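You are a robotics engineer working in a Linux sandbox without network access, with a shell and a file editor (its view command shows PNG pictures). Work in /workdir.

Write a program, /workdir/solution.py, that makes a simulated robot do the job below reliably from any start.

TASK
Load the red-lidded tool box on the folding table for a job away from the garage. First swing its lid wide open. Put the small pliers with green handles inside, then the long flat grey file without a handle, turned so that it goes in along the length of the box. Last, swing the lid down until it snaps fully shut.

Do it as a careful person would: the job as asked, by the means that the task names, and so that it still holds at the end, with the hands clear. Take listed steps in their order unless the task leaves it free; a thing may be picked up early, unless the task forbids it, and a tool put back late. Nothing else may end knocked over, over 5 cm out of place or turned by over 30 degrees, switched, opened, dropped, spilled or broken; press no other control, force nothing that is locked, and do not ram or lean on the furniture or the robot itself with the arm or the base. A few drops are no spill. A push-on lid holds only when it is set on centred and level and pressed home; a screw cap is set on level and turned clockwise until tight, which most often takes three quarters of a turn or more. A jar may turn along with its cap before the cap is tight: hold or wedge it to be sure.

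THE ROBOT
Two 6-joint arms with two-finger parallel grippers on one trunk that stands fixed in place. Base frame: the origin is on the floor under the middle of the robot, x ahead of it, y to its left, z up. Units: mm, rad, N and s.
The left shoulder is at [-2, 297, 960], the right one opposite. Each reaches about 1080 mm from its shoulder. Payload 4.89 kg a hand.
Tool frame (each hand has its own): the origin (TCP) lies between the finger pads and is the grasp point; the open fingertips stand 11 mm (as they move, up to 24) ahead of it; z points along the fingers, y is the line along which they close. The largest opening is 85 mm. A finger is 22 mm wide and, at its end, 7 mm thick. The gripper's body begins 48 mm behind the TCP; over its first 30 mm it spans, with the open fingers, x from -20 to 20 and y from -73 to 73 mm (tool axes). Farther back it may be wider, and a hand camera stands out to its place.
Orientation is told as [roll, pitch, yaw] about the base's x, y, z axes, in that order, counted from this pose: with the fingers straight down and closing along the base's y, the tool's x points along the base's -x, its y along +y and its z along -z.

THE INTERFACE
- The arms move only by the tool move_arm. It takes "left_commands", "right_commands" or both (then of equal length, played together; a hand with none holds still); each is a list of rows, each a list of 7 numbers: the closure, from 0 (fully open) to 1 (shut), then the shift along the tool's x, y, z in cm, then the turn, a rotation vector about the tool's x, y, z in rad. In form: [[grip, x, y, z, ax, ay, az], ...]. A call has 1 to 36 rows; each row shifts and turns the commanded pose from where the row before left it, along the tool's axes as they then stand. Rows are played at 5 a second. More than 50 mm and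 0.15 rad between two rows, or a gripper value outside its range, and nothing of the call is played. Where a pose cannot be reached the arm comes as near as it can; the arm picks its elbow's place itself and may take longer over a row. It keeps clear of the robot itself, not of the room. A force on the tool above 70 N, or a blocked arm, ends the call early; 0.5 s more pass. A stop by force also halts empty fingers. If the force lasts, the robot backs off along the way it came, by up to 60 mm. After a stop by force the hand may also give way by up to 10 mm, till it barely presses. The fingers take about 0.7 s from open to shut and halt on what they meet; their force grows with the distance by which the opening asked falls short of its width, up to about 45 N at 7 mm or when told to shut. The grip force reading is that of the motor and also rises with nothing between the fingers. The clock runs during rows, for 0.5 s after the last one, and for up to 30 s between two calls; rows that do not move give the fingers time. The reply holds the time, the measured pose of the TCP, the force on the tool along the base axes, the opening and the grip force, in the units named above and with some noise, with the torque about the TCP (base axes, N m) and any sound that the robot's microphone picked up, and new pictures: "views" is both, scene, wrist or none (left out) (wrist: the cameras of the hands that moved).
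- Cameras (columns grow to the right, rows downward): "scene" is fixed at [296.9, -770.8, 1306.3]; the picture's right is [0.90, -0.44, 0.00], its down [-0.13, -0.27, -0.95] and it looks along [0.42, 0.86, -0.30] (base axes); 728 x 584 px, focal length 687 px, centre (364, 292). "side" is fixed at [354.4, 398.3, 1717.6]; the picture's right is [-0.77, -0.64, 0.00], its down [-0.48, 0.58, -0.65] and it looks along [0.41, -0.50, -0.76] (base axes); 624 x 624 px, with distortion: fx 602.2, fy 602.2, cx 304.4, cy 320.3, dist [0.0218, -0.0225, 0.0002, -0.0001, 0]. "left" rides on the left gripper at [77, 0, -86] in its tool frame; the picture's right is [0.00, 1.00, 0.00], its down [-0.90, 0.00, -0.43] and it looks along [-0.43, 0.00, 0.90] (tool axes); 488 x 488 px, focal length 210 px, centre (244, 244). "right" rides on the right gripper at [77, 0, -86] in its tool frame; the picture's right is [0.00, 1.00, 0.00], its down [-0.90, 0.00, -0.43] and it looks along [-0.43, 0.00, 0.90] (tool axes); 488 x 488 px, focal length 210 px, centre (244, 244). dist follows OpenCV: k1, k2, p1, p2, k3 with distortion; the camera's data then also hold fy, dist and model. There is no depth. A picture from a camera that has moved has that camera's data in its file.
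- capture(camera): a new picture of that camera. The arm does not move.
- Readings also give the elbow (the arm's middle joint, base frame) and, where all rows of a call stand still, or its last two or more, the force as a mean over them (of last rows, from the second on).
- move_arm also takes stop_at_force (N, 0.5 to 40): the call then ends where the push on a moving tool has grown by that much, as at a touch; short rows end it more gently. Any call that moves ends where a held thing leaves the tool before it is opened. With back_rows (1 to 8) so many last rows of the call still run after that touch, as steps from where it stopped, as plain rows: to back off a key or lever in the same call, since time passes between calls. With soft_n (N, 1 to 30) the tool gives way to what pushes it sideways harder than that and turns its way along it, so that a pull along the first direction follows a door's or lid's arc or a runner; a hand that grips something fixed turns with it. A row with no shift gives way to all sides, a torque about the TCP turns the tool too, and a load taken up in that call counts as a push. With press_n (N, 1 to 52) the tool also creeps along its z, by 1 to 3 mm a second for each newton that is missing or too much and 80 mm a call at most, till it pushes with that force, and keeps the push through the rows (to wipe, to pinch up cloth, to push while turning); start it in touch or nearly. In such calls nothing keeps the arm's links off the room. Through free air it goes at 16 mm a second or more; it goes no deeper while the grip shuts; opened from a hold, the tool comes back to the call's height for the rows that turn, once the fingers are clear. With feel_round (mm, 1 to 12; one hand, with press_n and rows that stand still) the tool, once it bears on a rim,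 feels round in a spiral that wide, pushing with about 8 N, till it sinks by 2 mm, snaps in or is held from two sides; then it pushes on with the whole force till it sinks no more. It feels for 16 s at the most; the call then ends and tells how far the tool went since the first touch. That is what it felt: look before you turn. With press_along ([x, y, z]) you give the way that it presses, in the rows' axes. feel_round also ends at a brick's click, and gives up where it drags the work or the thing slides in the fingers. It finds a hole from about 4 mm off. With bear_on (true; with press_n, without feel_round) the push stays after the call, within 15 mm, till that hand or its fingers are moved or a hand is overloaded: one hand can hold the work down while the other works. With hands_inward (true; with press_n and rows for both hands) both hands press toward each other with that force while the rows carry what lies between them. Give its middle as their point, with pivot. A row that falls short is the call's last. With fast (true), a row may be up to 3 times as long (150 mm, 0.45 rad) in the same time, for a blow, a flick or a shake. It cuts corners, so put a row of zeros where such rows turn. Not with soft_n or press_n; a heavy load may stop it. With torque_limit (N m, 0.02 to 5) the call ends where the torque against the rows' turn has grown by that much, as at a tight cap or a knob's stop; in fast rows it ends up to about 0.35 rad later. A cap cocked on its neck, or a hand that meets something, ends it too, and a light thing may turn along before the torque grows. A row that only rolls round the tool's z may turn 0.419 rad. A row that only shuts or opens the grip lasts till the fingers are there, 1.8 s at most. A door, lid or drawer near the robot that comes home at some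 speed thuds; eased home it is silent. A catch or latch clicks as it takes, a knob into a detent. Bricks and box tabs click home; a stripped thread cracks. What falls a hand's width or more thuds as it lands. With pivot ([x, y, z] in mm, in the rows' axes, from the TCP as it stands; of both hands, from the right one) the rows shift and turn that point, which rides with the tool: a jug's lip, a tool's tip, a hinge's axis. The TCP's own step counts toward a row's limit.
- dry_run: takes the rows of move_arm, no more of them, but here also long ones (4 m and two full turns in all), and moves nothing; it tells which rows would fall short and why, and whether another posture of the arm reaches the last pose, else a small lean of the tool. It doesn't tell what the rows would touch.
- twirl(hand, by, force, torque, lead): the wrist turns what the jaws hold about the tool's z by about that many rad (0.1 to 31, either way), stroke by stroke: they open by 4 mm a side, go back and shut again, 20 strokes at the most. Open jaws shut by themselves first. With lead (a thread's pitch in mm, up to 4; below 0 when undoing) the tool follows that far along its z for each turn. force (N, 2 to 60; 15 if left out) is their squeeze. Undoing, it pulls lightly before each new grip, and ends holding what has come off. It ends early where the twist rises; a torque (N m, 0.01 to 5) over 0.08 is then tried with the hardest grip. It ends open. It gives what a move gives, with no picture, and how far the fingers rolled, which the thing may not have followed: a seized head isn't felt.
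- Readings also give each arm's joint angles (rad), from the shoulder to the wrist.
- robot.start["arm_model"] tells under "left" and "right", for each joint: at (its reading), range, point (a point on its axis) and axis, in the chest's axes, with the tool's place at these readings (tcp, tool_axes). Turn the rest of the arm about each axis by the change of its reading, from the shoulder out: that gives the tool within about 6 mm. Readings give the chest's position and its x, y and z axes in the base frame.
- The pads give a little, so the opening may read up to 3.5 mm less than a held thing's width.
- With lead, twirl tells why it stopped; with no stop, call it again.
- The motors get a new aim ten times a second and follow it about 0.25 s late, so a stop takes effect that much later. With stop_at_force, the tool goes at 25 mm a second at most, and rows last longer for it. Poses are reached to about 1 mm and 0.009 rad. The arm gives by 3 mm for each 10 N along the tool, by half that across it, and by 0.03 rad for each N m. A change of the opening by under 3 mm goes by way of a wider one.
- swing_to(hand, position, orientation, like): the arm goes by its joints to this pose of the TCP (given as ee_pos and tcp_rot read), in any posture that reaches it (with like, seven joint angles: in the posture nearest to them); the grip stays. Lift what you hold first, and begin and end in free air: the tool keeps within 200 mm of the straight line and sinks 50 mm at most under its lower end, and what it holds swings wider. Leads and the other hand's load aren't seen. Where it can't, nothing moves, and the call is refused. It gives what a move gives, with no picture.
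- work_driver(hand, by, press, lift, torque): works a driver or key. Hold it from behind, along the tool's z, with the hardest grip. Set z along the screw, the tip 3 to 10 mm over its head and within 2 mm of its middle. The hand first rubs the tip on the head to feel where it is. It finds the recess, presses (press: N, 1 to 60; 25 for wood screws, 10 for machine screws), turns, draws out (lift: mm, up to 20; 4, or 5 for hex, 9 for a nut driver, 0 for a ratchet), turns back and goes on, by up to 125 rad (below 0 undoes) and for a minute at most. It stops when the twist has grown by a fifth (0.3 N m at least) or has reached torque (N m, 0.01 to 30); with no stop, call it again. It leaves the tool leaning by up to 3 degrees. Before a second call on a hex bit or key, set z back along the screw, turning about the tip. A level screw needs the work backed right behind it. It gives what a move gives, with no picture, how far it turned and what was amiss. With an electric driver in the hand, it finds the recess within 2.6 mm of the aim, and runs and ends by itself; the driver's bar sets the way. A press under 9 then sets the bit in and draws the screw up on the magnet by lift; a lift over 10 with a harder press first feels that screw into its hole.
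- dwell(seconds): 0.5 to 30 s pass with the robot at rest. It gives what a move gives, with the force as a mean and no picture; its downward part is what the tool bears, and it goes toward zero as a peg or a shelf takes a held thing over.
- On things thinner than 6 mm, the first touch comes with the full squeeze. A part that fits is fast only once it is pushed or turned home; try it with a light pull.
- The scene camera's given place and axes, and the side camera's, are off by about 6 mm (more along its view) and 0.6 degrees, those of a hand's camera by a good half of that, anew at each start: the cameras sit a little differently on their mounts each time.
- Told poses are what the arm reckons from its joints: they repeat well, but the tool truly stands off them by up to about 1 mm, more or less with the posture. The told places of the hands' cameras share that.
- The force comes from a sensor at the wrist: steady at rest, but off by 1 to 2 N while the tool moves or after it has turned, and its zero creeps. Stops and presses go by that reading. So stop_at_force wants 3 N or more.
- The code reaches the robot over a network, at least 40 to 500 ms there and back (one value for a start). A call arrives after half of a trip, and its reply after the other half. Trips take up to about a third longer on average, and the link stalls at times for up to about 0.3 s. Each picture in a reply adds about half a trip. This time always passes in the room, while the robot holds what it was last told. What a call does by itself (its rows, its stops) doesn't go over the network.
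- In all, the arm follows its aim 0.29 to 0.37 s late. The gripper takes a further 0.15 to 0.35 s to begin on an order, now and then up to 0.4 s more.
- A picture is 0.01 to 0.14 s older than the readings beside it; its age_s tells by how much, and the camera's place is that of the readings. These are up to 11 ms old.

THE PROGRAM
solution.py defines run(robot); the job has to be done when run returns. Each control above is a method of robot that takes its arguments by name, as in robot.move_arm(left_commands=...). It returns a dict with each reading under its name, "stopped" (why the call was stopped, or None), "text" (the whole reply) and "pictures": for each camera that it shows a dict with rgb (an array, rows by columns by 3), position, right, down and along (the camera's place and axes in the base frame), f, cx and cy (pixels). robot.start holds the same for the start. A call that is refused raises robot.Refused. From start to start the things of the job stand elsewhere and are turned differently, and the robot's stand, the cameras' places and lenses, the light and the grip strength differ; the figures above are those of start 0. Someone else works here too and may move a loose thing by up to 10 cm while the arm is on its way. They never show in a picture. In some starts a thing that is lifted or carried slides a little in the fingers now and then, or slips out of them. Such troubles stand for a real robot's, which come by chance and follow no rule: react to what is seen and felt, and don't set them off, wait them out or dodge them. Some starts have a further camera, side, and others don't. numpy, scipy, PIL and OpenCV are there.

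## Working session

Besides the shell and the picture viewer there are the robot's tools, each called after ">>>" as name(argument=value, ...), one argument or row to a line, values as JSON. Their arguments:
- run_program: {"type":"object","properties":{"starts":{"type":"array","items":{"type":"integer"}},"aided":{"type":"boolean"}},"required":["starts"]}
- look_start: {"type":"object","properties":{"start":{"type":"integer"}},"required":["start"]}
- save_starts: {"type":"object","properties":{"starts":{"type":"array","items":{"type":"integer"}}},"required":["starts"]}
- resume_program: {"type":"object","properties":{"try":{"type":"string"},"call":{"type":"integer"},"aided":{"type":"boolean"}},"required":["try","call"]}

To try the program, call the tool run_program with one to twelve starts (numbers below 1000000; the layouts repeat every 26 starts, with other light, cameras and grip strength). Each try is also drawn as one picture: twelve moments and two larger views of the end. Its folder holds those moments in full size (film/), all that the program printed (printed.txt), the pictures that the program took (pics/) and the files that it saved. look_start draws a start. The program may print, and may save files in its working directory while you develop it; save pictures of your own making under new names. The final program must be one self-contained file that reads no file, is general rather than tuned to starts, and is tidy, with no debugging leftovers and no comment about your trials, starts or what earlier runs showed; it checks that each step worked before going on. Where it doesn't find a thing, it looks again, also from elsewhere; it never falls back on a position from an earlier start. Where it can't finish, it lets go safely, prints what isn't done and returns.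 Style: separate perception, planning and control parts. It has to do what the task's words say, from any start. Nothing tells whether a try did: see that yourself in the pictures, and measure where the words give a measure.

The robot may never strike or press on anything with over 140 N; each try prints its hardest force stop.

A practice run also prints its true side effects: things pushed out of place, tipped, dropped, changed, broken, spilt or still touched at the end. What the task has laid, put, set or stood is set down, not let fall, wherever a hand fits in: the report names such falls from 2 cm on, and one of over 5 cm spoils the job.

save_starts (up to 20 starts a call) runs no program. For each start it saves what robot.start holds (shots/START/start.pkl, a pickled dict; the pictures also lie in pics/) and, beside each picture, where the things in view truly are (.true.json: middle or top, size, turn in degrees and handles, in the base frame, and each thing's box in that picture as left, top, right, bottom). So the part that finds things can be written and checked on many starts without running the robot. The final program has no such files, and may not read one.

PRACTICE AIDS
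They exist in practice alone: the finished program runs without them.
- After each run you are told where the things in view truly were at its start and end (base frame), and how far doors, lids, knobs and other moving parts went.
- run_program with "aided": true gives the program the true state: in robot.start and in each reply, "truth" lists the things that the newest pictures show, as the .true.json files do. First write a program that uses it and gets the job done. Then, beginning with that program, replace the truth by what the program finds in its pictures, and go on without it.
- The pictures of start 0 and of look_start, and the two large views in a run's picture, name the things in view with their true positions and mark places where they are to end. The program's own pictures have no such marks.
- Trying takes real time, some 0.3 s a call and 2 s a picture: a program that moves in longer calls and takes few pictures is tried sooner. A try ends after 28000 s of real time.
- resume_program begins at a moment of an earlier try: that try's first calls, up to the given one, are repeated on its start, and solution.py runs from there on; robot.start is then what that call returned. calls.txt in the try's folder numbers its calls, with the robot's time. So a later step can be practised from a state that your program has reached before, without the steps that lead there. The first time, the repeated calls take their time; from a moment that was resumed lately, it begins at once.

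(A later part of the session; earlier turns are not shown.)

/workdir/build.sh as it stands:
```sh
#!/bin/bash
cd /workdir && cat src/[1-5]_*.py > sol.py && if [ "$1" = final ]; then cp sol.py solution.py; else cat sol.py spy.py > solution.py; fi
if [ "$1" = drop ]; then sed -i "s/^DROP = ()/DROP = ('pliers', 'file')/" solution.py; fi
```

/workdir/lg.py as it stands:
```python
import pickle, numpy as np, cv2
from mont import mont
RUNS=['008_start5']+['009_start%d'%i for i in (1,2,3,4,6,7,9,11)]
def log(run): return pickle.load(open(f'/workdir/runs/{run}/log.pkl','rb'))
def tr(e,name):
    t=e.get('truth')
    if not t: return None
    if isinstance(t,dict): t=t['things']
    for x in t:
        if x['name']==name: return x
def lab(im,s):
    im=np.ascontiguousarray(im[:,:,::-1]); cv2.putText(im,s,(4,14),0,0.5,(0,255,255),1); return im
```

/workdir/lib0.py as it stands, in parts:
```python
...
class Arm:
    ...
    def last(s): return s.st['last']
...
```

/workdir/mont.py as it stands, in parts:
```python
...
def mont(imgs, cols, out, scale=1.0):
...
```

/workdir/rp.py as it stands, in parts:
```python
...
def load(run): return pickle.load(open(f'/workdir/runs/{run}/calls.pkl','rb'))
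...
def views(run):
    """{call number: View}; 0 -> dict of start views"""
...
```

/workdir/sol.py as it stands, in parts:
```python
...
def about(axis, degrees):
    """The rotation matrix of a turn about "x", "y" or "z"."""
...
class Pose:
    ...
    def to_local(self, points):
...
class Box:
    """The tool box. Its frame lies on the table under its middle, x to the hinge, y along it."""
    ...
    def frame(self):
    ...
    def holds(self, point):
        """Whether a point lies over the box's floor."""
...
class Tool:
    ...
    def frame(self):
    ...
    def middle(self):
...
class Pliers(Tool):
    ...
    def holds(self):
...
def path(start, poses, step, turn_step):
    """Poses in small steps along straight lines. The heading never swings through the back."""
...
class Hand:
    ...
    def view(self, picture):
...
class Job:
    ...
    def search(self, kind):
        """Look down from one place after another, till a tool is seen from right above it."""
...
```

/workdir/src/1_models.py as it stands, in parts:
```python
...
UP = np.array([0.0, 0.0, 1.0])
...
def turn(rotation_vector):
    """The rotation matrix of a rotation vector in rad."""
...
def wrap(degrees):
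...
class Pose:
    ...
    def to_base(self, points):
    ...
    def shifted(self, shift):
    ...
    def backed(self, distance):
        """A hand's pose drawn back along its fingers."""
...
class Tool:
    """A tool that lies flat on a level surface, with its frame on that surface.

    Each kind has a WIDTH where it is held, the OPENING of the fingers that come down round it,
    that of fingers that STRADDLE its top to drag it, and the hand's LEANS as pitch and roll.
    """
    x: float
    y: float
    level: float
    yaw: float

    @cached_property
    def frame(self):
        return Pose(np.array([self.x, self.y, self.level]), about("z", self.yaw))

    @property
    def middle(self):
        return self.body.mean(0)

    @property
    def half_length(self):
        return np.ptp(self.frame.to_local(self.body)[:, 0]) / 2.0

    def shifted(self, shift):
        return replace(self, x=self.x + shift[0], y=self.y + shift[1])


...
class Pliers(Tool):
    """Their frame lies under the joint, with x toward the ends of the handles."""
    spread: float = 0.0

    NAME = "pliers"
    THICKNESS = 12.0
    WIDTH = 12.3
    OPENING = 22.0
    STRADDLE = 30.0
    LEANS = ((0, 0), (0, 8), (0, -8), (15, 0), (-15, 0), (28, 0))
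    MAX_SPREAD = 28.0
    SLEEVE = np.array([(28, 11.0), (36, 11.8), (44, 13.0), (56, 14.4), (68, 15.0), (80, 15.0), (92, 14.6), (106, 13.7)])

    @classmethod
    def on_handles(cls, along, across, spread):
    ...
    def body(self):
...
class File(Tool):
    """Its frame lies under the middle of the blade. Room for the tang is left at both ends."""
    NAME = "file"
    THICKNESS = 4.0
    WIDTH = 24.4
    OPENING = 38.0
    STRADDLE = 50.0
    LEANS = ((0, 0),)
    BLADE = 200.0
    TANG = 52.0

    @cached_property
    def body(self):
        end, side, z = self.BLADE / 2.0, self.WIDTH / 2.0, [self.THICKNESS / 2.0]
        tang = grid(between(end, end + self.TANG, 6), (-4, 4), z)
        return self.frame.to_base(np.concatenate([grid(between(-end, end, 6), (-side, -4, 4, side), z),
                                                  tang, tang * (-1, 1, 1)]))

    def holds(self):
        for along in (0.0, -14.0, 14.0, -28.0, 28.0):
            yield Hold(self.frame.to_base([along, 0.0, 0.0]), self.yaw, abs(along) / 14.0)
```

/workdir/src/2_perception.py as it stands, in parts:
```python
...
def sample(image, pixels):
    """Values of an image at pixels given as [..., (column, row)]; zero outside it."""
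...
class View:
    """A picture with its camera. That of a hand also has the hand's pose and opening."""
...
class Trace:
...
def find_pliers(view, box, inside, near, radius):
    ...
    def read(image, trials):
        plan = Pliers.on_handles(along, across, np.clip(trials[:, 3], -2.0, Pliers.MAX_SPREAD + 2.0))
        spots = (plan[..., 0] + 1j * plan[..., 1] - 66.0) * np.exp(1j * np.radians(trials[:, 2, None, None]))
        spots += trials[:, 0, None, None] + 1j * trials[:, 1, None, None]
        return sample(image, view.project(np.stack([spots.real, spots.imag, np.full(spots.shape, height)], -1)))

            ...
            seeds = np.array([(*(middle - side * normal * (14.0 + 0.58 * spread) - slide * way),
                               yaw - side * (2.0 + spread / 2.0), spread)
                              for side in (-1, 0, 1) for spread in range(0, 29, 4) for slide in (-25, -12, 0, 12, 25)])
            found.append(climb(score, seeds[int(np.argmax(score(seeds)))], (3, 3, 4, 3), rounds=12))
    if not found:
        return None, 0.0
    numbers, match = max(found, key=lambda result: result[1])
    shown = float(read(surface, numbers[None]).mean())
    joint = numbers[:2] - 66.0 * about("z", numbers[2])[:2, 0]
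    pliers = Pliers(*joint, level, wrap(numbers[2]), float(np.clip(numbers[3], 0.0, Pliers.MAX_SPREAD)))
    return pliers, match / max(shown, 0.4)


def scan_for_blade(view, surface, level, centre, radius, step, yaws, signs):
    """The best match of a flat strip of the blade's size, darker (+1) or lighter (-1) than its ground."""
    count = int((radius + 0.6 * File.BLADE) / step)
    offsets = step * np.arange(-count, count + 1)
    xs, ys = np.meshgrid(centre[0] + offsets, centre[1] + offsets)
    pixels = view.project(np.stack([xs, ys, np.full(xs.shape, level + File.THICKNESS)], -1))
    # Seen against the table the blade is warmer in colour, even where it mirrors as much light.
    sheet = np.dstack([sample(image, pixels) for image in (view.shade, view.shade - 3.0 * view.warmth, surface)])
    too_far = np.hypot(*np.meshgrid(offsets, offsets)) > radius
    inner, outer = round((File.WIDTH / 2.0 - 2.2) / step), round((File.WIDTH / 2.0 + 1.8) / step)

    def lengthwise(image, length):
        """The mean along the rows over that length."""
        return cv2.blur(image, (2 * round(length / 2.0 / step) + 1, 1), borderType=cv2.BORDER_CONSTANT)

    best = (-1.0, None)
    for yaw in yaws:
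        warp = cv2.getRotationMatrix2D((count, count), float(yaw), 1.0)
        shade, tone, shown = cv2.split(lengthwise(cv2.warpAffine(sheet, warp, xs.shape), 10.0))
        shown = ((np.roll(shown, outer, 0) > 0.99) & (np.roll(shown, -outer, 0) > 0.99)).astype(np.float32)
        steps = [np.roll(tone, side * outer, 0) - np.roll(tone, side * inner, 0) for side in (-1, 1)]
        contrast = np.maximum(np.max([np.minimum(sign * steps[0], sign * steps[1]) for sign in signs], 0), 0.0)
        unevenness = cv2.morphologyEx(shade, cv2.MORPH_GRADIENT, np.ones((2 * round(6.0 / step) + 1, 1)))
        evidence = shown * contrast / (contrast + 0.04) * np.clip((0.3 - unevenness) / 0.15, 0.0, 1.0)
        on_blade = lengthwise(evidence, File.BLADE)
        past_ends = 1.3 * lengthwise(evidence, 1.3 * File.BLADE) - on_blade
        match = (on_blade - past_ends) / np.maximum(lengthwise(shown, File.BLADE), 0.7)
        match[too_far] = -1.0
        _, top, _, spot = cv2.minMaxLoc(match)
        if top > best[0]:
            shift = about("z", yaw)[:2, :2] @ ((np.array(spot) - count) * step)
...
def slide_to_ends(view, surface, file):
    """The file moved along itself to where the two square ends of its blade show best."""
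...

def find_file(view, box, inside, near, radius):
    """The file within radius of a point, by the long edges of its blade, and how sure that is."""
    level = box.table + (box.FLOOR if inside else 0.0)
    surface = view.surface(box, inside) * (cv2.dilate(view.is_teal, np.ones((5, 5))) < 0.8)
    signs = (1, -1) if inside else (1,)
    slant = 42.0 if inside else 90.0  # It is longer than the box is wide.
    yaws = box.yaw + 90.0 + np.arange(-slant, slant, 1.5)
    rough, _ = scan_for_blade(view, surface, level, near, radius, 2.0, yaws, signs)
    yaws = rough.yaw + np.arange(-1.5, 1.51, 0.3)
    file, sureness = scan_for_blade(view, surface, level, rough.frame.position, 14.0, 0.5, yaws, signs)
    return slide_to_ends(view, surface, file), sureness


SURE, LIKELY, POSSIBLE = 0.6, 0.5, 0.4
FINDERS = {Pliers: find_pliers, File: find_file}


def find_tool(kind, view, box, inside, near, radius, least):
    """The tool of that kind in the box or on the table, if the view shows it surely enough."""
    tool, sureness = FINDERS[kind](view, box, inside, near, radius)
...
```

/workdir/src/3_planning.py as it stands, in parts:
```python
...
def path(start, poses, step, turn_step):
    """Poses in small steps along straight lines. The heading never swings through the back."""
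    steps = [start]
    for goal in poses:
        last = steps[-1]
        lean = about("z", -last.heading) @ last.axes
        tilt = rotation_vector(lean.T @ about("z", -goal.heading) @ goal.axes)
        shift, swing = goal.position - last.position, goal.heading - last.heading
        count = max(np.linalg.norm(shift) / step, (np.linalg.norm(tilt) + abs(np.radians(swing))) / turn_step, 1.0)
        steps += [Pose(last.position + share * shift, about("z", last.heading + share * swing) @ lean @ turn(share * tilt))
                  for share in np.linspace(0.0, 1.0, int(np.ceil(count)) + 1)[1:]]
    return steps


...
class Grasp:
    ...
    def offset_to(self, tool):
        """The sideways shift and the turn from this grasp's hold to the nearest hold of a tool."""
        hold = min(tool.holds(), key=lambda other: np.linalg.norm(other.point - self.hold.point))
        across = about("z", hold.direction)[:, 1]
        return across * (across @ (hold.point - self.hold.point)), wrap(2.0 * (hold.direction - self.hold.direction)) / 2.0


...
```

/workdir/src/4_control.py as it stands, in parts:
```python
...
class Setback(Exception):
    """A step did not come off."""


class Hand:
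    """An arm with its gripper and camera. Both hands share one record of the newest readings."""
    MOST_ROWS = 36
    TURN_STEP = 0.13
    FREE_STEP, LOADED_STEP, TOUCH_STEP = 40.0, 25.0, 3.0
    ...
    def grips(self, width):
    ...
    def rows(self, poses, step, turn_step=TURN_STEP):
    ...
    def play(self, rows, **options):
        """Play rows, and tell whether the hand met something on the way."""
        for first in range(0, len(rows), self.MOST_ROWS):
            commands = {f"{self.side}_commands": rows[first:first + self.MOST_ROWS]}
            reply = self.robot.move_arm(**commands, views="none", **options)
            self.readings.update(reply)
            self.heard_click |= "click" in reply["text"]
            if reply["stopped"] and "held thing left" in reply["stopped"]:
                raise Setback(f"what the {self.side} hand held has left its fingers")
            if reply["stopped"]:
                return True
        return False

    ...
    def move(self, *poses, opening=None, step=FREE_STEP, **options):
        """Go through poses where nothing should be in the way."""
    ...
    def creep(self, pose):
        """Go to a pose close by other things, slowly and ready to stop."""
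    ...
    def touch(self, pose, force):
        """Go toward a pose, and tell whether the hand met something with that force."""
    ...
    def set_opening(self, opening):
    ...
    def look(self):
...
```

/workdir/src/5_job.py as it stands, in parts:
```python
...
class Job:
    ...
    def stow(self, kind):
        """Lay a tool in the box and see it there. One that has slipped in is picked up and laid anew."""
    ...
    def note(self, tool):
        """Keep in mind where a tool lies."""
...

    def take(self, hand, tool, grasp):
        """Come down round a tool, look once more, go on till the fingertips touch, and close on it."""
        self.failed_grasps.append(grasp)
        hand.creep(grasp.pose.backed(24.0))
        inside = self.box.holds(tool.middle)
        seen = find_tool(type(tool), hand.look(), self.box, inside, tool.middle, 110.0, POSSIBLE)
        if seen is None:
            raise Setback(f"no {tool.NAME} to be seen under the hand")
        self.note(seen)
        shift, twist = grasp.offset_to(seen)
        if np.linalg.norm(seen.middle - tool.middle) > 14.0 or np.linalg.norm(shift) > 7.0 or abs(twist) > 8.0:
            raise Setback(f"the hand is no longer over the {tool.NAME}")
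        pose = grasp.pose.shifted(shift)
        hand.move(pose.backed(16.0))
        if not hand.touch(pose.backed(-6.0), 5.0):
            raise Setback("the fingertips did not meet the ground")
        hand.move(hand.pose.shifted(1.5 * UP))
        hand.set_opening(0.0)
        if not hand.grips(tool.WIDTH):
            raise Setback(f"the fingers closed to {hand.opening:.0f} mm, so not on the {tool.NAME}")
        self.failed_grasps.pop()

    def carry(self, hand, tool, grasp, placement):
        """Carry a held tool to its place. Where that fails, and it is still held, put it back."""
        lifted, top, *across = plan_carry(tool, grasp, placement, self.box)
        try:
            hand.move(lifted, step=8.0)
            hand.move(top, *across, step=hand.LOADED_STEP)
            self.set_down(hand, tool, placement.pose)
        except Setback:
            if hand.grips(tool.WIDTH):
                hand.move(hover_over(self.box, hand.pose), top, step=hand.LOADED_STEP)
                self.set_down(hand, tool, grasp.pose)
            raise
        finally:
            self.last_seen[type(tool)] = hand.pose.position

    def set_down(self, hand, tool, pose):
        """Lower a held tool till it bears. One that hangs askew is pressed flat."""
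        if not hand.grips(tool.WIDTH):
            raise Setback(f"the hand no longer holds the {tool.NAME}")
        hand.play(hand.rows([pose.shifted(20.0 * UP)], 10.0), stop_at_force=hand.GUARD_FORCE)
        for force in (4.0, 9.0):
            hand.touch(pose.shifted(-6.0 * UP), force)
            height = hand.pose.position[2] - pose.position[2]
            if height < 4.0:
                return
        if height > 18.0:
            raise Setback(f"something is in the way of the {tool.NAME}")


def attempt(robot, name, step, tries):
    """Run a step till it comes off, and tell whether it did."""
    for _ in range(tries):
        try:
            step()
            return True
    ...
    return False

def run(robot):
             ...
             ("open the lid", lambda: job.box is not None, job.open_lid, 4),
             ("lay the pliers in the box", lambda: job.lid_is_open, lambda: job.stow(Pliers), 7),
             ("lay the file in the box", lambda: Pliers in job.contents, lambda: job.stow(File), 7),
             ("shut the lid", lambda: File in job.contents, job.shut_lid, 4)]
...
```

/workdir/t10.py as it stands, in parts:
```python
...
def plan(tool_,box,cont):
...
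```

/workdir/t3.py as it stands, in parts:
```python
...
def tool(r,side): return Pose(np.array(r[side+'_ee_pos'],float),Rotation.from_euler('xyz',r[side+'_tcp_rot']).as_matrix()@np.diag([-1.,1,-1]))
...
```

View /workdir/runs/014_start52/film.png

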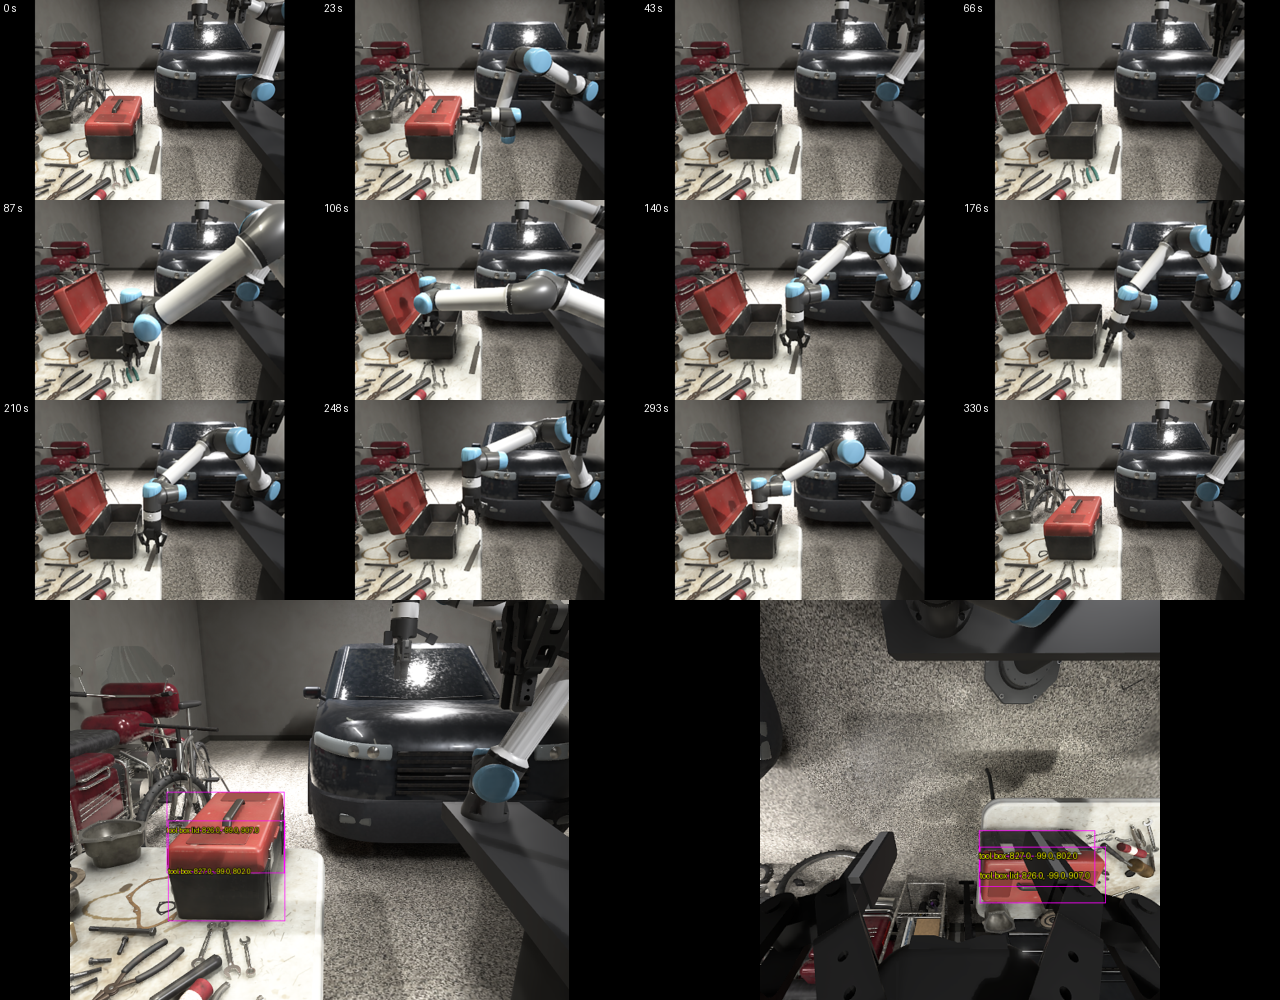

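```bash
cd /workdir && for s in $(seq 52 63); do echo -n "$s: "; grep "SEE file in=True" runs/014_start$s/log.txt | tail -1 | cut -c1-70; done; cat > t27.py <<'E'
from rp import *
import re
ims=[]
for s in (52,58,60,63):
    run=f'014_start{s}'; V=views(run); L=open(f'runs/{run}/log.txt').read().split('\n')
    i=max(i for i,l in enumerate(L) if 'SEE file in=True' in l); k=int(L[i-1].split()[0])
    b=[l for l in L if 'BOX' in l][1]; box=Box(*map(float,re.findall(r'-?[\d.]+',b)))
    v=V[k]; t,q=find_file(v,box,True,box.frame.position,180.); print(s,k,q)
    ims.append(cv2.resize(v.picture['rgb'][90:310,60:430,:3],None,fx=2,fy=2,interpolation=cv2.INTER_CUBIC)[...,::-1])
mont(ims,2,'v/a.png')
E
python t27.py
```

```text
52:    SEE file in=True q=0.63/0.5 (array([809.4, -88.9]), 90) 
53:    SEE file in=True q=0.71/0.5 (array([ 759.9, -115. ]), 90) 
54:    SEE file in=True q=0.71/0.5 (array([ 760.9, -100.7]), 90) 
55:    SEE file in=True q=0.57/0.5 (array([760.2, -51.9]), 88) 
56:    SEE file in=True q=0.70/0.5 (array([ 811.8, -101.8]), 89) 
57:    SEE file in=True q=0.34/0.4 (array([833. , -37.9]), 97) 
58:    SEE file in=True q=0.67/0.5 (array([759.3, -67.4]), 88) 
59:    SEE file in=True q=0.52/0.5 (array([761.2, -51.4]), 90) 
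60:    SEE file in=True q=0.70/0.5 (array([ 758.7, -137.2]), 90) 
61:    SEE file in=True q=0.65/0.5 (array([ 758.5, -102.6]), 89) 
62:    SEE file in=True q=0.83/0.5 (array([811.2, -87.3]), 90) 
63:    SEE file in=True q=0.56/0.5 (array([763.9, -88.4]), 90) 
52 137 0.6358625292778015
58 128 0.6649963855743408
60 95 0.7054890394210815
63 60 0.5616552829742432
```

View /workdir/v/a.png

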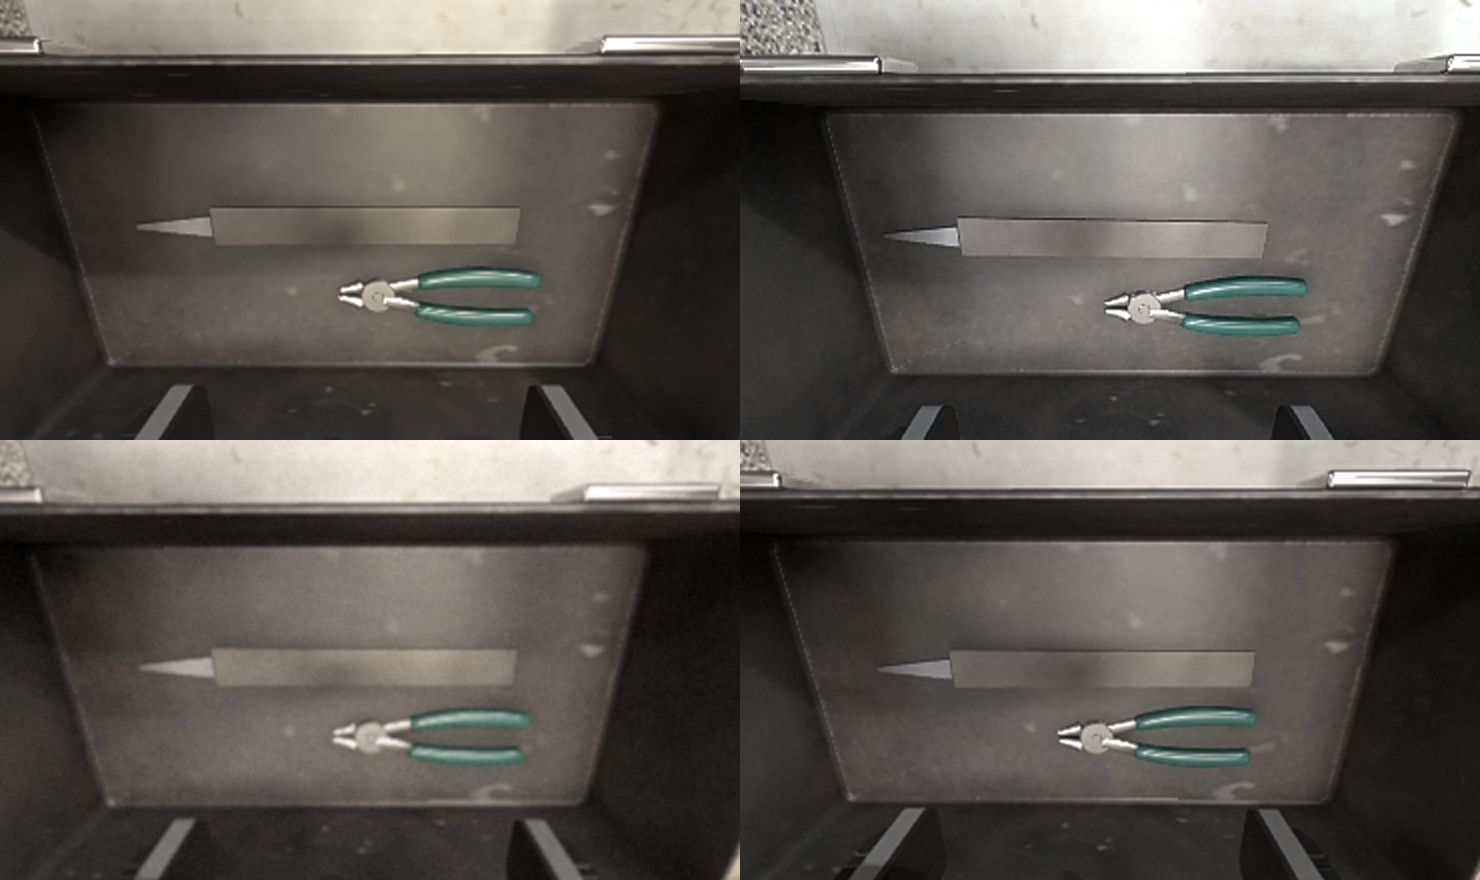

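```bash
cd /workdir && python - <<'E'
p='src/2_perception.py'; s=open(p).read()
s=s.replace('''def scan_for_blade(view, surface, level, centre, radius, step, yaws, signs):
    """The best match of a flat strip of the blade's size, darker (+1) or lighter (-1) than its ground."""''','''def scan_for_blade(view, layers, level, centre, radius, step, yaws):
    """The best match of a flat strip of the blade's size that is lower in tone than its ground."""''')
s=s.replace('''    # Seen against the table the blade is warmer in colour, even where it mirrors as much light.
    sheet = np.dstack([sample(image, pixels) for image in (view.shade, view.shade - 3.0 * view.warmth, surface)])
''','''    sheet = np.dstack([sample(image, pixels) for image in (view.shade, *layers)])
''')
s=s.replace('''        contrast = np.maximum(np.max([np.minimum(sign * steps[0], sign * steps[1]) for sign in signs], 0), 0.0)
''','''        contrast = np.maximum(np.minimum(*steps), 0.0)
''')
s=s.replace('''    signs = (1, -1) if inside else (1,)
''','''    # The blade is darker than the table, lighter than the box's floor, and warmer in colour than both.
    tone = (-KS * view.shade if inside else view.shade) - KW * view.warmth
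''')
s=s.replace("scan_for_blade(view, surface, level, near, radius, 2.0, yaws, signs)","scan_for_blade(view, (tone, surface), level, near, radius, 2.0, yaws)")
s=s.replace("scan_for_blade(view, surface, level, rough.frame.position, 14.0, 0.5, yaws, signs)","scan_for_blade(view, (tone, surface), level, rough.frame.position, 14.0, 0.5, yaws)")
open(p,'w').write(s)
E
./build.sh; cat > t28.py <<'E'
from rp import *
import re, copy, glob, os
D=[]
for run,k,who,va,tb,f,p in pickle.load(open('/tmp/inbox.pkl','rb')):
    inside=f is not None and tb.holds(f['centre'])
    if 'take' in who or (inside and not tb.holds(va[2].position)) or (run,k)==('011_start31',70): continue
    D.append((run,k,va,tb,(np.array(f['centre'])+about('z',f['yaw'])@[-25,0,0])[:2] if inside else None))
for d in sorted(glob.glob('runs/014*')):
    run=os.path.basename(d); V=views(run); L=open(f'runs/{run}/log.txt').read().split('\n')
    b=[l for l in L if 'BOX' in l][1]; box=Box(*map(float,re.findall(r'-?[\d.]+',b)))
    for i,l in enumerate(L):
        if 'in=True' in l and 'search' in L[i-1]:
            k=int(L[i-1].split()[0]); v=V[k]; m=copy.deepcopy(v.mount); m.brightest=None
            q=float(re.search(r'q=([\d.]+)',l)[1])
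            c=np.array(list(map(float,re.findall(r'-?[\d.]+',l.split('array')[1])[:2]))) if 'file' in l and q>0.5 else None
            D.append((run,k,(v.picture,m,v.tool,v.opening),box,c))
pickle.dump(D,open('/tmp/inbox2.pkl','wb')); print(len(D))
E
python t28.py; cat > t29.py <<'E'
from rp import *
import sol
D=pickle.load(open('/tmp/inbox2.pkl','rb')); Vs=[View(*d[2]) for d in D]
for ks,kw in ((1,3),(1,1.5),(1,0),(0.5,3)):
    sol.KS,sol.KW=ks,kw; T=[];F=[]
    for (run,k,va,tb,c),v in zip(D,Vs):
        t,q=find_file(v,tb,True,tb.frame.position,180.)
        if c is None: F.append(q)
        else: T.append((q,np.linalg.norm(t.middle[:2]-c)))
    T.sort(); print(ks,kw,'false top',np.round(sorted(F)[-6:],2).tolist(),'true',' '.join(f'{q:.2f}({e:.0f})' for q,e in T[:9]),'median',round(T[len(T)//2][0],2),'worst err',np.round(sorted(e for q,e in T)[-4:]))
E
python t29.py
```

```text
109
1 3 false top [0.39, 0.39, 0.41, 0.43, 0.44, 0.45] true 0.40(151) 0.40(236) 0.68(2) 0.70(1) 0.70(4) 0.70(1) 0.70(1) 0.71(4) 0.72(0) median 0.84 worst err [  4.   4. 151. 236.]
1 1.5 false top [0.35, 0.36, 0.37, 0.38, 0.38, 0.41] true 0.33(151) 0.34(236) 0.68(1) 0.70(4) 0.70(0) 0.70(1) 0.70(1) 0.71(4) 0.71(0) median 0.82 worst err [  4.   4. 151. 236.]
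1 0 false top [0.32, 0.32, 0.36, 0.37, 0.38, 0.39] true 0.22(150) 0.30(184) 0.66(2) 0.67(1) 0.69(4) 0.70(1) 0.70(2) 0.71(1) 0.71(4) median 0.77 worst err [  4.   4. 150. 184.]
0.5 3 false top [0.33, 0.35, 0.35, 0.37, 0.38, 0.38] true 0.32(152) 0.33(236) 0.57(3) 0.57(3) 0.58(1) 0.60(2) 0.61(2) 0.62(1) 0.62(0) median 0.76 worst err [  3.   3. 152. 236.]
```

```bash
cd /workdir && grep -n "KS\|KW" src/2_perception.py && cat > t30.py <<'E'
from rp import *
import sol
sol.KS,sol.KW=1,1.5
D=pickle.load(open('/tmp/inbox2.pkl','rb')); ims=[]
for run,k,va,tb,c in D:
    if c is None: continue
    v=View(*va); t,q=find_file(v,tb,True,tb.frame.position,180.)
    if q<0.6: print(run,k,q,c,tb.frame.to_local([*c,745])); ims.append(cv2.resize(v.picture['rgb'][40:340,30:460,:3],None,fx=1.5,fy=1.5)[...,::-1])
mont(ims,2,'v/a.png')
E
python t30.py
```

```text
454:    tone = (-KS * view.shade if inside else view.shade) - KW * view.warmth
012_start41 100 0.3387753665447235 [ 687.5 -164.2] [-73.3  13.3   5. ]
012_start43 88 0.3268120288848877 [734.4 -97.1] [-72.4  26.1   5. ]
```

View /workdir/v/a.png

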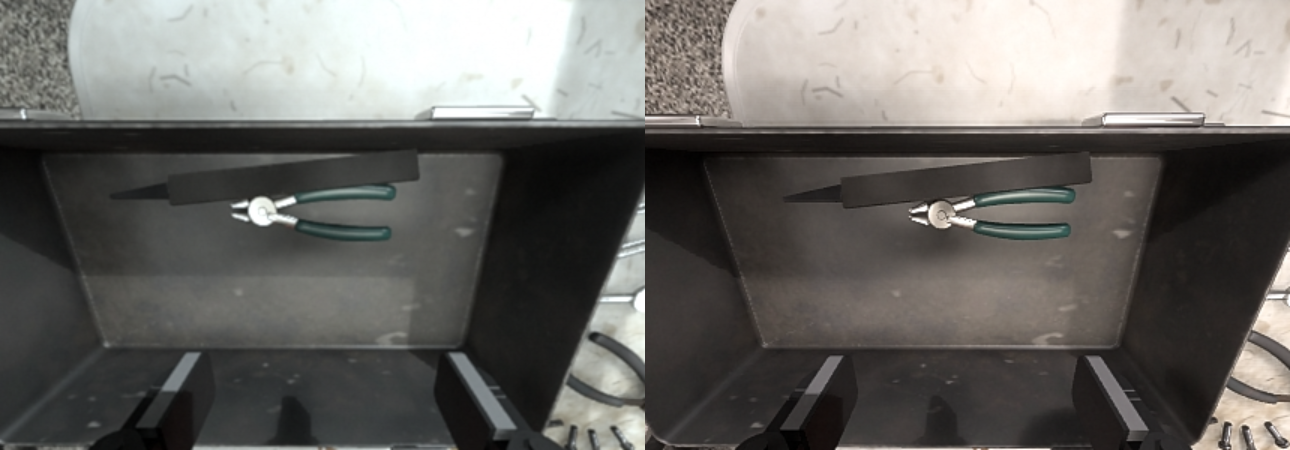

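```bash
cd /workdir && python - <<'E'
p='src/2_perception.py'; s=open(p).read()
a=s.index("def find_file"); b=s.index("SURE, LIKELY")
s=s[:a]+'''def find_file(view, box, inside, near, radius):
    """The file within radius of a point, by the long edges of its blade, and how sure that is."""
    level = box.table + (box.FLOOR if inside else 0.0)
    surface = view.surface(box, inside) * (cv2.dilate(view.is_teal, np.ones((5, 5))) < 0.8)
    # The blade is warmer in colour than its ground and darker than the table. In the box it is lighter
    # than the floor if it lies flat, and darker if it leans.
    tones = (-view.shade - 1.5 * view.warmth, view.shade) if inside else (view.shade - 3.0 * view.warmth,)
    slant = 42.0 if inside else 90.0  # It is longer than the box is wide.
    found = []
    for tone in tones:
        yaws = box.yaw + 90.0 + np.arange(-slant, slant, 1.5)
        rough, _ = scan_for_blade(view, (tone, surface), level, near, radius, 2.0, yaws)
        yaws = rough.yaw + np.arange(-1.5, 1.51, 0.3)
        found.append(scan_for_blade(view, (tone, surface), level, rough.frame.position, 14.0, 0.5, yaws))
    file, sureness = max(found, key=lambda result: result[1])
    return slide_to_ends(view, surface, file), sureness


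'''+s[b:]
open(p,'w').write(s)

p='src/1_models.py'; s=open(p).read()
s=s.replace('''    Each kind has a WIDTH where it is held, the OPENING of the fingers that come down round it,
    that of fingers that STRADDLE its top to drag it, and the hand's LEANS as pitch and roll.
''','''    Each kind has the MIDDLE of the part that is seen and held, its WIDTH there, the OPENING of fingers that
    come down round it, that of fingers that STRADDLE its top to drag it, and the hand's LEANS as pitch and roll.
''')
s=s.replace('''        return self.body.mean(0)
''','''        return self.frame.to_base([self.MIDDLE, 0.0, self.THICKNESS / 2.0])
''')
s=s.replace('''    NAME = "pliers"
''','''    NAME = "pliers"
    MIDDLE = 66.0
''')
s=s.replace('''    NAME = "file"
''','''    NAME = "file"
    MIDDLE = 0.0
''')
s=s.replace("for along in (0.0, -14.0, 14.0, -28.0, 28.0):","for along in (0.0, -14.0, 14.0, -28.0, 28.0, -45.0, 45.0):")
open(p,'w').write(s)
p='src/2_perception.py'; s=open(p).read()
s=s.replace("1j * plan[..., 1] - 66.0)","1j * plan[..., 1] - Pliers.MIDDLE)").replace("numbers[:2] - 66.0 * about","numbers[:2] - Pliers.MIDDLE * about")
open(p,'w').write(s)

p='src/4_control.py'; s=open(p).read()
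s=s.replace('''    """A step did not come off."""

''','''    """A step did not come off."""


class Slip(Setback):
    """A held thing has left the fingers."""

''')
s=s.replace('''raise Setback(f"what the {self.side} hand held has left its fingers")''','''raise Slip(f"what the {self.side} hand held has left its fingers")''')
open(p,'w').write(s)

p='src/5_job.py'; s=open(p).read()
a=s.index("    def take("); b=s.index("    def carry(")
s=s[:a]+'''    def take(self, hand, tool, grasp):
        """Come down round a tool till the fingertips touch the ground, and close on it."""
        self.failed_grasps.append(grasp)
        hand.creep(grasp.pose.backed(24.0))
        pose = grasp.pose if self.box.holds(tool.middle) else self.aim_anew(hand, tool, grasp)
        hand.move(pose.backed(16.0))
        if not hand.touch(pose.backed(-6.0), 5.0):
            raise Setback("the fingertips did not meet the ground")
        hand.move(hand.pose.shifted(1.5 * UP))
        hand.set_opening(0.0)
        if not hand.grips(tool.WIDTH):
            raise Setback(f"the fingers closed to {hand.opening:.0f} mm, so not on the {tool.NAME}")
        self.failed_grasps.pop()

    def aim_anew(self, hand, tool, grasp):
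        """The grasp's pose after a look from close above the table, if the tool still lies there."""
        seen = find_tool(type(tool), hand.look(), self.box, False, tool.middle, 110.0, POSSIBLE)
        if seen is None:
            raise Setback(f"no {tool.NAME} to be seen under the hand")
        self.note(seen)
        shift, twist = grasp.offset_to(seen)
        if np.linalg.norm(seen.middle - tool.middle) > 14.0 or np.linalg.norm(shift) > 7.0 or abs(twist) > 8.0:
            raise Setback(f"the hand is no longer over the {tool.NAME}")
        return grasp.pose.shifted(shift)

'''+s[b:]
a=s.index("    def set_down("); b=s.index("def attempt(")
s=s[:a]+'''    def set_down(self, hand, tool, pose):
        """Lower a held tool till it bears. One that hangs askew is pressed flat."""
        if not hand.grips(tool.WIDTH):
            raise Setback(f"the hand no longer holds the {tool.NAME}")
        hand.play(hand.rows([pose.shifted(20.0 * UP)], 10.0), stop_at_force=hand.GUARD_FORCE)
        for force in (4.0, 9.0):
            try:
                hand.touch(pose.shifted(-6.0 * UP), force)
            except Slip:
                print(f"The {tool.NAME} left the fingers while being set down.")
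            height = hand.pose.position[2] - pose.position[2]
            if height < 4.0 or not hand.grips(tool.WIDTH):
                break
        if height > 20.0:
            raise Setback(f"something is in the way of the {tool.NAME}")


'''+s[b:]
s=s.replace("lambda: job.stow(Pliers), 7)","lambda: job.stow(Pliers), 10)").replace("lambda: job.stow(File), 7)","lambda: job.stow(File), 10)")
open(p,'w').write(s)

p='src/3_planning.py'; s=open(p).read()
s=s.replace('''        steps += [Pose(last.position + share * shift, about("z", last.heading + share * swing) @ lean @ turn(share * tilt))
                  for share in np.linspace(0.0, 1.0, int(np.ceil(count)) + 1)[1:]]
''','''        for share in np.linspace(0.0, 1.0, int(np.ceil(count)) + 1)[1:]:
            axes = about("z", last.heading + share * swing) @ lean @ turn(share * tilt)
            steps.append(Pose(last.position + share * shift, axes))
''')
s=s.replace('''        return across * (across @ (hold.point - self.hold.point)), wrap(2.0 * (hold.direction - self.hold.direction)) / 2.0
''','''        twist = wrap(2.0 * (hold.direction - self.hold.direction)) / 2.0
        return across * (across @ (hold.point - self.hold.point)), twist
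''')
open(p,'w').write(s)
E
./build.sh; sed -i 's/for ks,kw in .*/for ks,kw in ((0,0),):/' t29.py; python t29.py; python t10.py 0 26 | cut -c1-230 | head -8;  python t10.py 0 26 | grep -c "NO "; awk 'length>120{print FILENAME": "FNR}' src/*.py
```

```text
0 0 false top [0.42, 0.42, 0.42, 0.42, 0.43, 0.44] true 0.63(2) 0.65(1) 0.68(1) 0.70(4) 0.70(0) 0.70(1) 0.70(1) 0.71(4) 0.71(0) median 0.82 worst err [4. 4. 4. 4.]
0  pliers g0 at[-123.   284.9] h-65 c0.2 -> [16.  75.  28.9] h-88 c2.5 0.6s|  file g0 at[-198.1  181.9] h85 c0.3 -> [-20.    0.   27.5] h90 c2.0 0.3s|
1  pliers g0 at[-122.5  285.4] h-65 c0.2 -> [16.  75.  28.9] h-88 c2.5 0.8s|  file g0 at[-178.8  197.5] h-90 c3.6 -> [-20.   15.   27.5] h-90 c2.2 0.4s|
2  pliers g0 at[-122.5  285.4] h-65 c0.2 -> [16.  75.  28.9] h-88 c2.5 0.6s|  file g0 at[-199.9  200.5] h88 c0.3 -> [-20.    0.   27.5] h90 c2.0 0.3s|
3  pliers g0 at[-122.5  285.4] h-65 c0.2 -> [16.  75.  28.9] h-88 c2.5 0.6s|  file g0 at[-186.7   39.2] h-81 c0.3 -> [-20.    0.   27.5] h-90 c1.5 0.3s|
4  pliers g0 at[-122.5  285.4] h-65 c0.2 -> [16.  75.  28.9] h-88 c2.5 0.6s|  file g0 at[-184.5  207.4] h-86 c0.5 -> [-20.    0.   27.5] h-90 c2.0 0.4s|
5  pliers g0 at[-123.   284.9] h-65 c0.2 -> [16.  75.  28.9] h-88 c2.5 0.6s|  DRAG [-35.   0.   0.] h-6 p30 room21 file g0 at[-185.1   61.9] h84 c1.4 -> [-20.    0.   27.5] h90 c1.5 1.3s|
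6  pliers g0 at[-122.5  285.4] h-65 c0.2 -> [16.  75.  28.9] h-88 c2.5 0.6s|  DRAG [-30.6  25.7   0. ] h-4 p20 room17 file g0 at[-183.6   58.2] h86 c2.7 -> [-16.  -45.   27.5] h90 c1.4 1.2s|
7  pliers g0 at[-122.5  285.4] h-65 c0.2 -> [16.  75.  28.9] h-88 c2.5 0.6s|  file g0 at[-173.3  330.5] h89 c0.3 -> [-20.    0.   27.5] h90 c2.7 0.3s|
0
```

```bash
cd /workdir && sed -i 's/for along in (0.0, -14.0, 14.0, -28.0, 28.0, -45.0, 45.0):/for along in (0.0, -14.0, 14.0, -28.0, 28.0):/' src/1_models.py && sed -i 's/SURE, LIKELY, POSSIBLE = 0.6, 0.5, 0.4/SURE, LIKELY, POSSIBLE = 0.6, 0.53, 0.4/' src/2_perception.py && ./build.sh drop && python -c "import solution" && python t16.py | cut -c1-200 | head -22
```

```text
file -81 90  DRAG [60.  0.  0.] h-0 p-24 room0 file g0 at[-21.  10.] h90 c0.8 -> [-16.    0.   27.5] h90 c0.1 1.7s|
file -76 90  DRAG [55.  0.  0.] h-0 p-24 room5 file g0 at[-21.  10.] h90 c0.8 -> [-16.    0.   27.5] h90 c0.1 1.7s|
file -70 87  DRAG [50.  0.  0.] h-3 p-24 room10 file g0 at[-20.  10.] h87 c0.7 -> [-16.    0.   27.5] h90 c0.1 1.6s|
file -50 80  DRAG [30.  0.  0.] h-10 p-24 room15 file g0 at[-20.  10.] h80 c1.1 -> [-16.    0.   27.5] h90 c0.2 1.2s|
file -30 90  DRAG [10.  0.  0.] h-0 p-24 room24 file g0 at[-20.  10.] h90 c0.5 -> [-16.    0.   27.5] h90 c0.1 0.8s|
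file 0 60  file g0 at[ 0. 10.] h60 c0.2 -> [-16.    0.   27.5] h90 c0.6 0.4s|
file 40 90  DRAG [-20.   0.   0.] h-0 p10 room12 file g0 at[20. 10.] h90 c0.5 -> [-16.    0.   27.5] h90 c0.2 0.9s|
file 60 90  NO WAY [-40.   0.   0.]
file 75 90  NO WAY [-55.   0.   0.]
file 81 90  NO WAY [-60.   0.   0.]
pliers [  62.8 -100.5] -90 0 10  DRAG [-15.   0.   0.] h-1 p10 room7 pliers g0 at[  32.9 -100.6] h-91 c2.3 -> [  28.7 -104.9   31.2] h-92 c0.0 2.5s|
pliers [-56.5 -24.3] 90 15 3  pliers g0 at[-33.1 -26.8] h81 c2.8 -> [-20.7 -30.5  31.2] h81 c0.1 0.6s|
pliers [65.4 80.6] -87 0 6  DRAG [-20.   0.   0.] h1 p10 room6 pliers g0 at[30.6 79.8] h-89 c2.3 -> [28.7 75.1 31.2] h-92 c0.1 3.1s|
pliers [ 38.  -56.2] 89 0 34  pliers g0 at[ 23.1 -55.8] h-90 c1.3 -> [ 20.  -60.   28.9] h-88 c0.5 0.6s|
pliers [ 49.9 -76.3] 79 0 16  pliers g0 at[ 35.2 -73.5] h81 c3.3 -> [ 28.7 -75.1  31.2] h92 c0.2 0.6s|
pliers [-22.4 -30.6] -152 0 24  pliers g0 at[-15.4 -43.8] h29 c1.3 -> [-15.9 -49.4  30.9] h92 c1.5 0.5s|
pliers [ 8.5 42.7] -84 0 52  pliers g0 at[-6.3 41.1] h-85 c0.3 -> [16.  45.  28.9] h-92 c0.7 0.6s|
pliers [-51.   63.7] -90 15 9  pliers g0 at[-27.6  66.2] h-81 c2.3 -> [-20.7  60.5  31.2] h-81 c0.0 0.6s|
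pliers [  51.  -119.3] -88 0 21  pliers g0 at[  36.1 -119.7] h-90 c3.0 -> [  28.7 -119.9   31.2] h-92 c0.1 0.7s|
pliers [56.2 77. ] 86 15 1  pliers g0 at[32.7 75.9] h-84 c2.5 -> [20.7 74.5 31.2] h-81 c0.1 0.7s|
pliers [ 0.8 47.1] 95 15 57  pliers g0 at[-19.2  31.8] h-72 c1.5 -> [16.  30.  28.9] h-78 c0.3 0.6s|
pliers [-35.9  26.5] -168 0 12  pliers g0 at[-22.1  14.8] h17 c2.7 -> [-15.6  10.6  30.9] h95 c1.8 0.6s|
```

>>> run_program(
  starts=[34,41,43,49],
  aided=true,
)

```text
start 34: the program ran to its end; ended at 511 s after 237 calls; force stops 0; side effects: file was dropped, not set down; flat file was let fall 14 cm into its place; picture: runs/015_start34/film.png
truly, at the start (base frame, mm): tool box lid middle [773.0, -152.0, 907.0], turned to -0.0 degrees (shut 0.0, open 105.0); small pliers middle [672.0, 113.0, 746.0], turned 113.0 degrees; tool box middle [775.0, -152.0, 802.0], turned -90.0 degrees; flat file middle [582.0, 61.0, 742.0], turned -86.0 degrees
truly, at the end (base frame, mm): tool box lid middle [774.0, -151.0, 907.0], turned to -0.0 degrees (shut 0.0, open 105.0); small pliers middle [784.0, -158.0, 751.0], turned 84.0 degrees; tool box middle [775.0, -151.0, 802.0], turned -90.0 degrees; flat file middle [754.0, -159.0, 747.0], turned -89.0 degrees
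truly, parts that move: tool box lid turns from 0 (shut) to 105 (open) degrees: -0 at the start, -0 to 105 on the way, -0 at the end; small pliers handle turns from 0 (shut) to -28 (open) degrees: 0 at the start, -9 to 0 on the way, 0 at the end; circlip pliers handle turns from 0 (shut) to -28 (open) degrees: -0 at the start, -0 to -0 on the way, -0 at the end; grinding disc turns from 0 (shut) to 360 (open) degrees: -0 at the start, -0 to -0 on the way, -0 at the end; locking pliers lever turns from 0 (shut) to -25 (open) degrees: -0 at the start, -0 to -0 on the way, -0 at the end
Trying to lay the pliers in the box: TEST DROP.
Trying to lay the file in the box: TEST DROP.
Trying to lay the file in the box: the fingers closed to 0 mm, so not on the file.
Trying to lay the file in the box: the fingers closed to 0 mm, so not on the file.
Trying to lay the file in the box: the fingers closed to 0 mm, so not on the file.
Trying to lay the file in the box: the fingers closed to 0 mm, so not on the file.
Trying to lay the file in the box: the fingers closed to 0 mm, so not on the file.
Trying to lay the file in the box: the fingers closed to 0 mm, so not on the file.
Trying to lay the file in the box: the fingers closed to 0 mm, so not on the file.
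Trying to lay the file in the box: the fingers closed to 0 mm, so not on the file.
Trying to lay the file in the box: the fingers closed to 0 mm, so not on the file.
Not done: lay the file in the box.

start 41: the program ran to its end; ended at 592 s after 288 calls; force stops 0; side effects: green pliers was dropped, not set down; file was dropped, not set down; small pliers was let fall 12 cm into its place; flat file was let fall 16 cm into its place; picture: runs/015_start41/film.png
truly, at the start (base frame, mm): tool box lid middle [760.0, -180.0, 907.0], turned to -0.0 degrees (shut 0.0, open 105.0); small pliers middle [672.0, 113.0, 746.0], turned 113.0 degrees; tool box middle [761.0, -180.0, 801.0], turned -87.0 degrees; flat file middle [631.0, 10.0, 742.0], turned -91.0 degrees
truly, at the end (base frame, mm): tool box lid middle [761.0, -179.0, 907.0], turned to -0.0 degrees (shut 0.0, open 105.0); small pliers middle [717.0, -119.0, 750.0], turned 91.0 degrees; tool box middle [762.0, -179.0, 801.0], turned -87.0 degrees; flat file middle [681.0, -187.0, 746.0], turned -87.0 degrees
truly, parts that move: tool box lid turns from 0 (shut) to 105 (open) degrees: -0 at the start, -0 to 105 on the way, -0 at the end; small pliers handle turns from 0 (shut) to -28 (open) degrees: 0 at the start, -1 to 0 on the way, -0.1 at the end; grinding disc turns from 0 (shut) to 360 (open) degrees: -0 at the start, -0 to -0 on the way, -0 at the end; locking pliers lever turns from 0 (shut) to -25 (open) degrees: -0 at the start, -0 to -0 on the way, -0 at the end; circlip pliers handle turns from 0 (shut) to -28 (open) degrees: -0 at the start, -0 to -0 on the way, -0 at the end
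Trying to lay the pliers in the box: TEST DROP.
Trying to lay the file in the box: TEST DROP.
Trying to lay the file in the box: no file to be seen.
Trying to lay the file in the box: no file to be seen.
Trying to lay the file in the box: no file to be seen.
Trying to lay the file in the box: no file to be seen.
Trying to lay the file in the box: no file to be seen.
Trying to lay the file in the box: no file to be seen.
Trying to lay the file in the box: no file to be seen.
Trying to lay the file in the box: no file to be seen.
Trying to lay the file in the box: no file to be seen.
Not done: lay the file in the box.

start 43: the program ran to its end; ended at 237 s after 173 calls; force stops 0; side effects: green pliers was dropped, not set down; small pliers was let fall 15 cm into its place; picture: runs/015_start43/film.png
truly, at the start (base frame, mm): tool box lid middle [803.0, -122.0, 907.0], turned to -0.0 degrees (shut 0.0, open 105.0); small pliers middle [722.0, 163.0, 746.0], turned 113.0 degrees; tool box middle [804.0, -122.0, 801.0], turned -89.0 degrees; flat file middle [630.0, 60.0, 742.0], turned -100.0 degrees
truly, at the end (base frame, mm): tool box lid middle [978.0, -120.0, 957.0], turned to 105.0 degrees (shut 0.0, open 105.0); small pliers middle [721.0, -62.0, 757.0], turned 89.0 degrees; tool box middle [804.0, -123.0, 802.0], turned -89.0 degrees; flat file middle [630.0, 60.0, 742.0], turned -100.0 degrees
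truly, parts that move: tool box lid turns from 0 (shut) to 105 (open) degrees: -0 at the start, -0 to 105 on the way, 105 at the end; small pliers handle turns from 0 (shut) to -28 (open) degrees: 0 at the start, -1.9 to 0 on the way, 0 at the end; grinding disc turns from 0 (shut) to 360 (open) degrees: -0 at the start, -0 to -0 on the way, -0 at the end; locking pliers lever turns from 0 (shut) to -25 (open) degrees: -0 at the start, -0 to -0 on the way, -0 at the end; circlip pliers handle turns from 0 (shut) to -28 (open) degrees: -0 at the start, -0 to -0 on the way, -0 at the end
Trying to lay the pliers in the box: the hand is no longer over the pliers.
Trying to lay the pliers in the box: TEST DROP.
Trying to lay the pliers in the box: no way for the right hand to get at the pliers.
Trying to lay the pliers in the box: no way for the left hand to get at the pliers.
Trying to lay the pliers in the box: no pliers to be seen.
Trying to lay the pliers in the box: no pliers to be seen.
Trying to lay the pliers in the box: no pliers to be seen.
Trying to lay the pliers in the box: no pliers to be seen.
Trying to lay the pliers in the box: no pliers to be seen.
Trying to lay the pliers in the box: no pliers to be seen.
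Not done: lay the pliers in the box, lay the file in the box, shut the lid.

start 49: the program ran to its end; ended at 309 s after 144 calls; force stops 0; side effects: none; picture: runs/015_start49/film.png
truly, at the start (base frame, mm): tool box lid middle [756.0, -79.0, 907.0], turned to -0.0 degrees (shut 0.0, open 105.0); small pliers middle [672.0, 213.0, 746.0], turned 113.0 degrees; tool box middle [757.0, -79.0, 801.0], turned -91.0 degrees; flat file middle [631.0, 110.0, 742.0], turned -91.0 degrees
truly, at the end (base frame, mm): tool box lid middle [759.0, -80.0, 907.0], turned to -0.0 degrees (shut 0.0, open 105.0); small pliers middle [755.0, -34.0, 750.0], turned 94.0 degrees; tool box middle [760.0, -80.0, 802.0], turned -90.0 degrees; flat file middle [771.0, -122.0, 754.0], turned -90.0 degrees
truly, parts that move: tool box lid turns from 0 (shut) to 105 (open) degrees: -0 at the start, -0 to 105 on the way, -0 at the end; small pliers handle turns from 0 (shut) to -28 (open) degrees: 0 at the start, -1.4 to 0 on the way, -0 at the end; grinding disc turns from 0 (shut) to 360 (open) degrees: -0 at the start, -0 to -0 on the way, -0 at the end; locking pliers lever turns from 0 (shut) to -25 (open) degrees: -0 at the start, -0 to -0 on the way, -0 at the end; circlip pliers handle turns from 0 (shut) to -28 (open) degrees: -0 at the start, -0 to -0 on the way, -0 at the end
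Trying to lay the pliers in the box: TEST DROP.
Trying to lay the file in the box: the hand is no longer over the file.
Trying to lay the file in the box: TEST DROP.
The box is loaded and shut.
```

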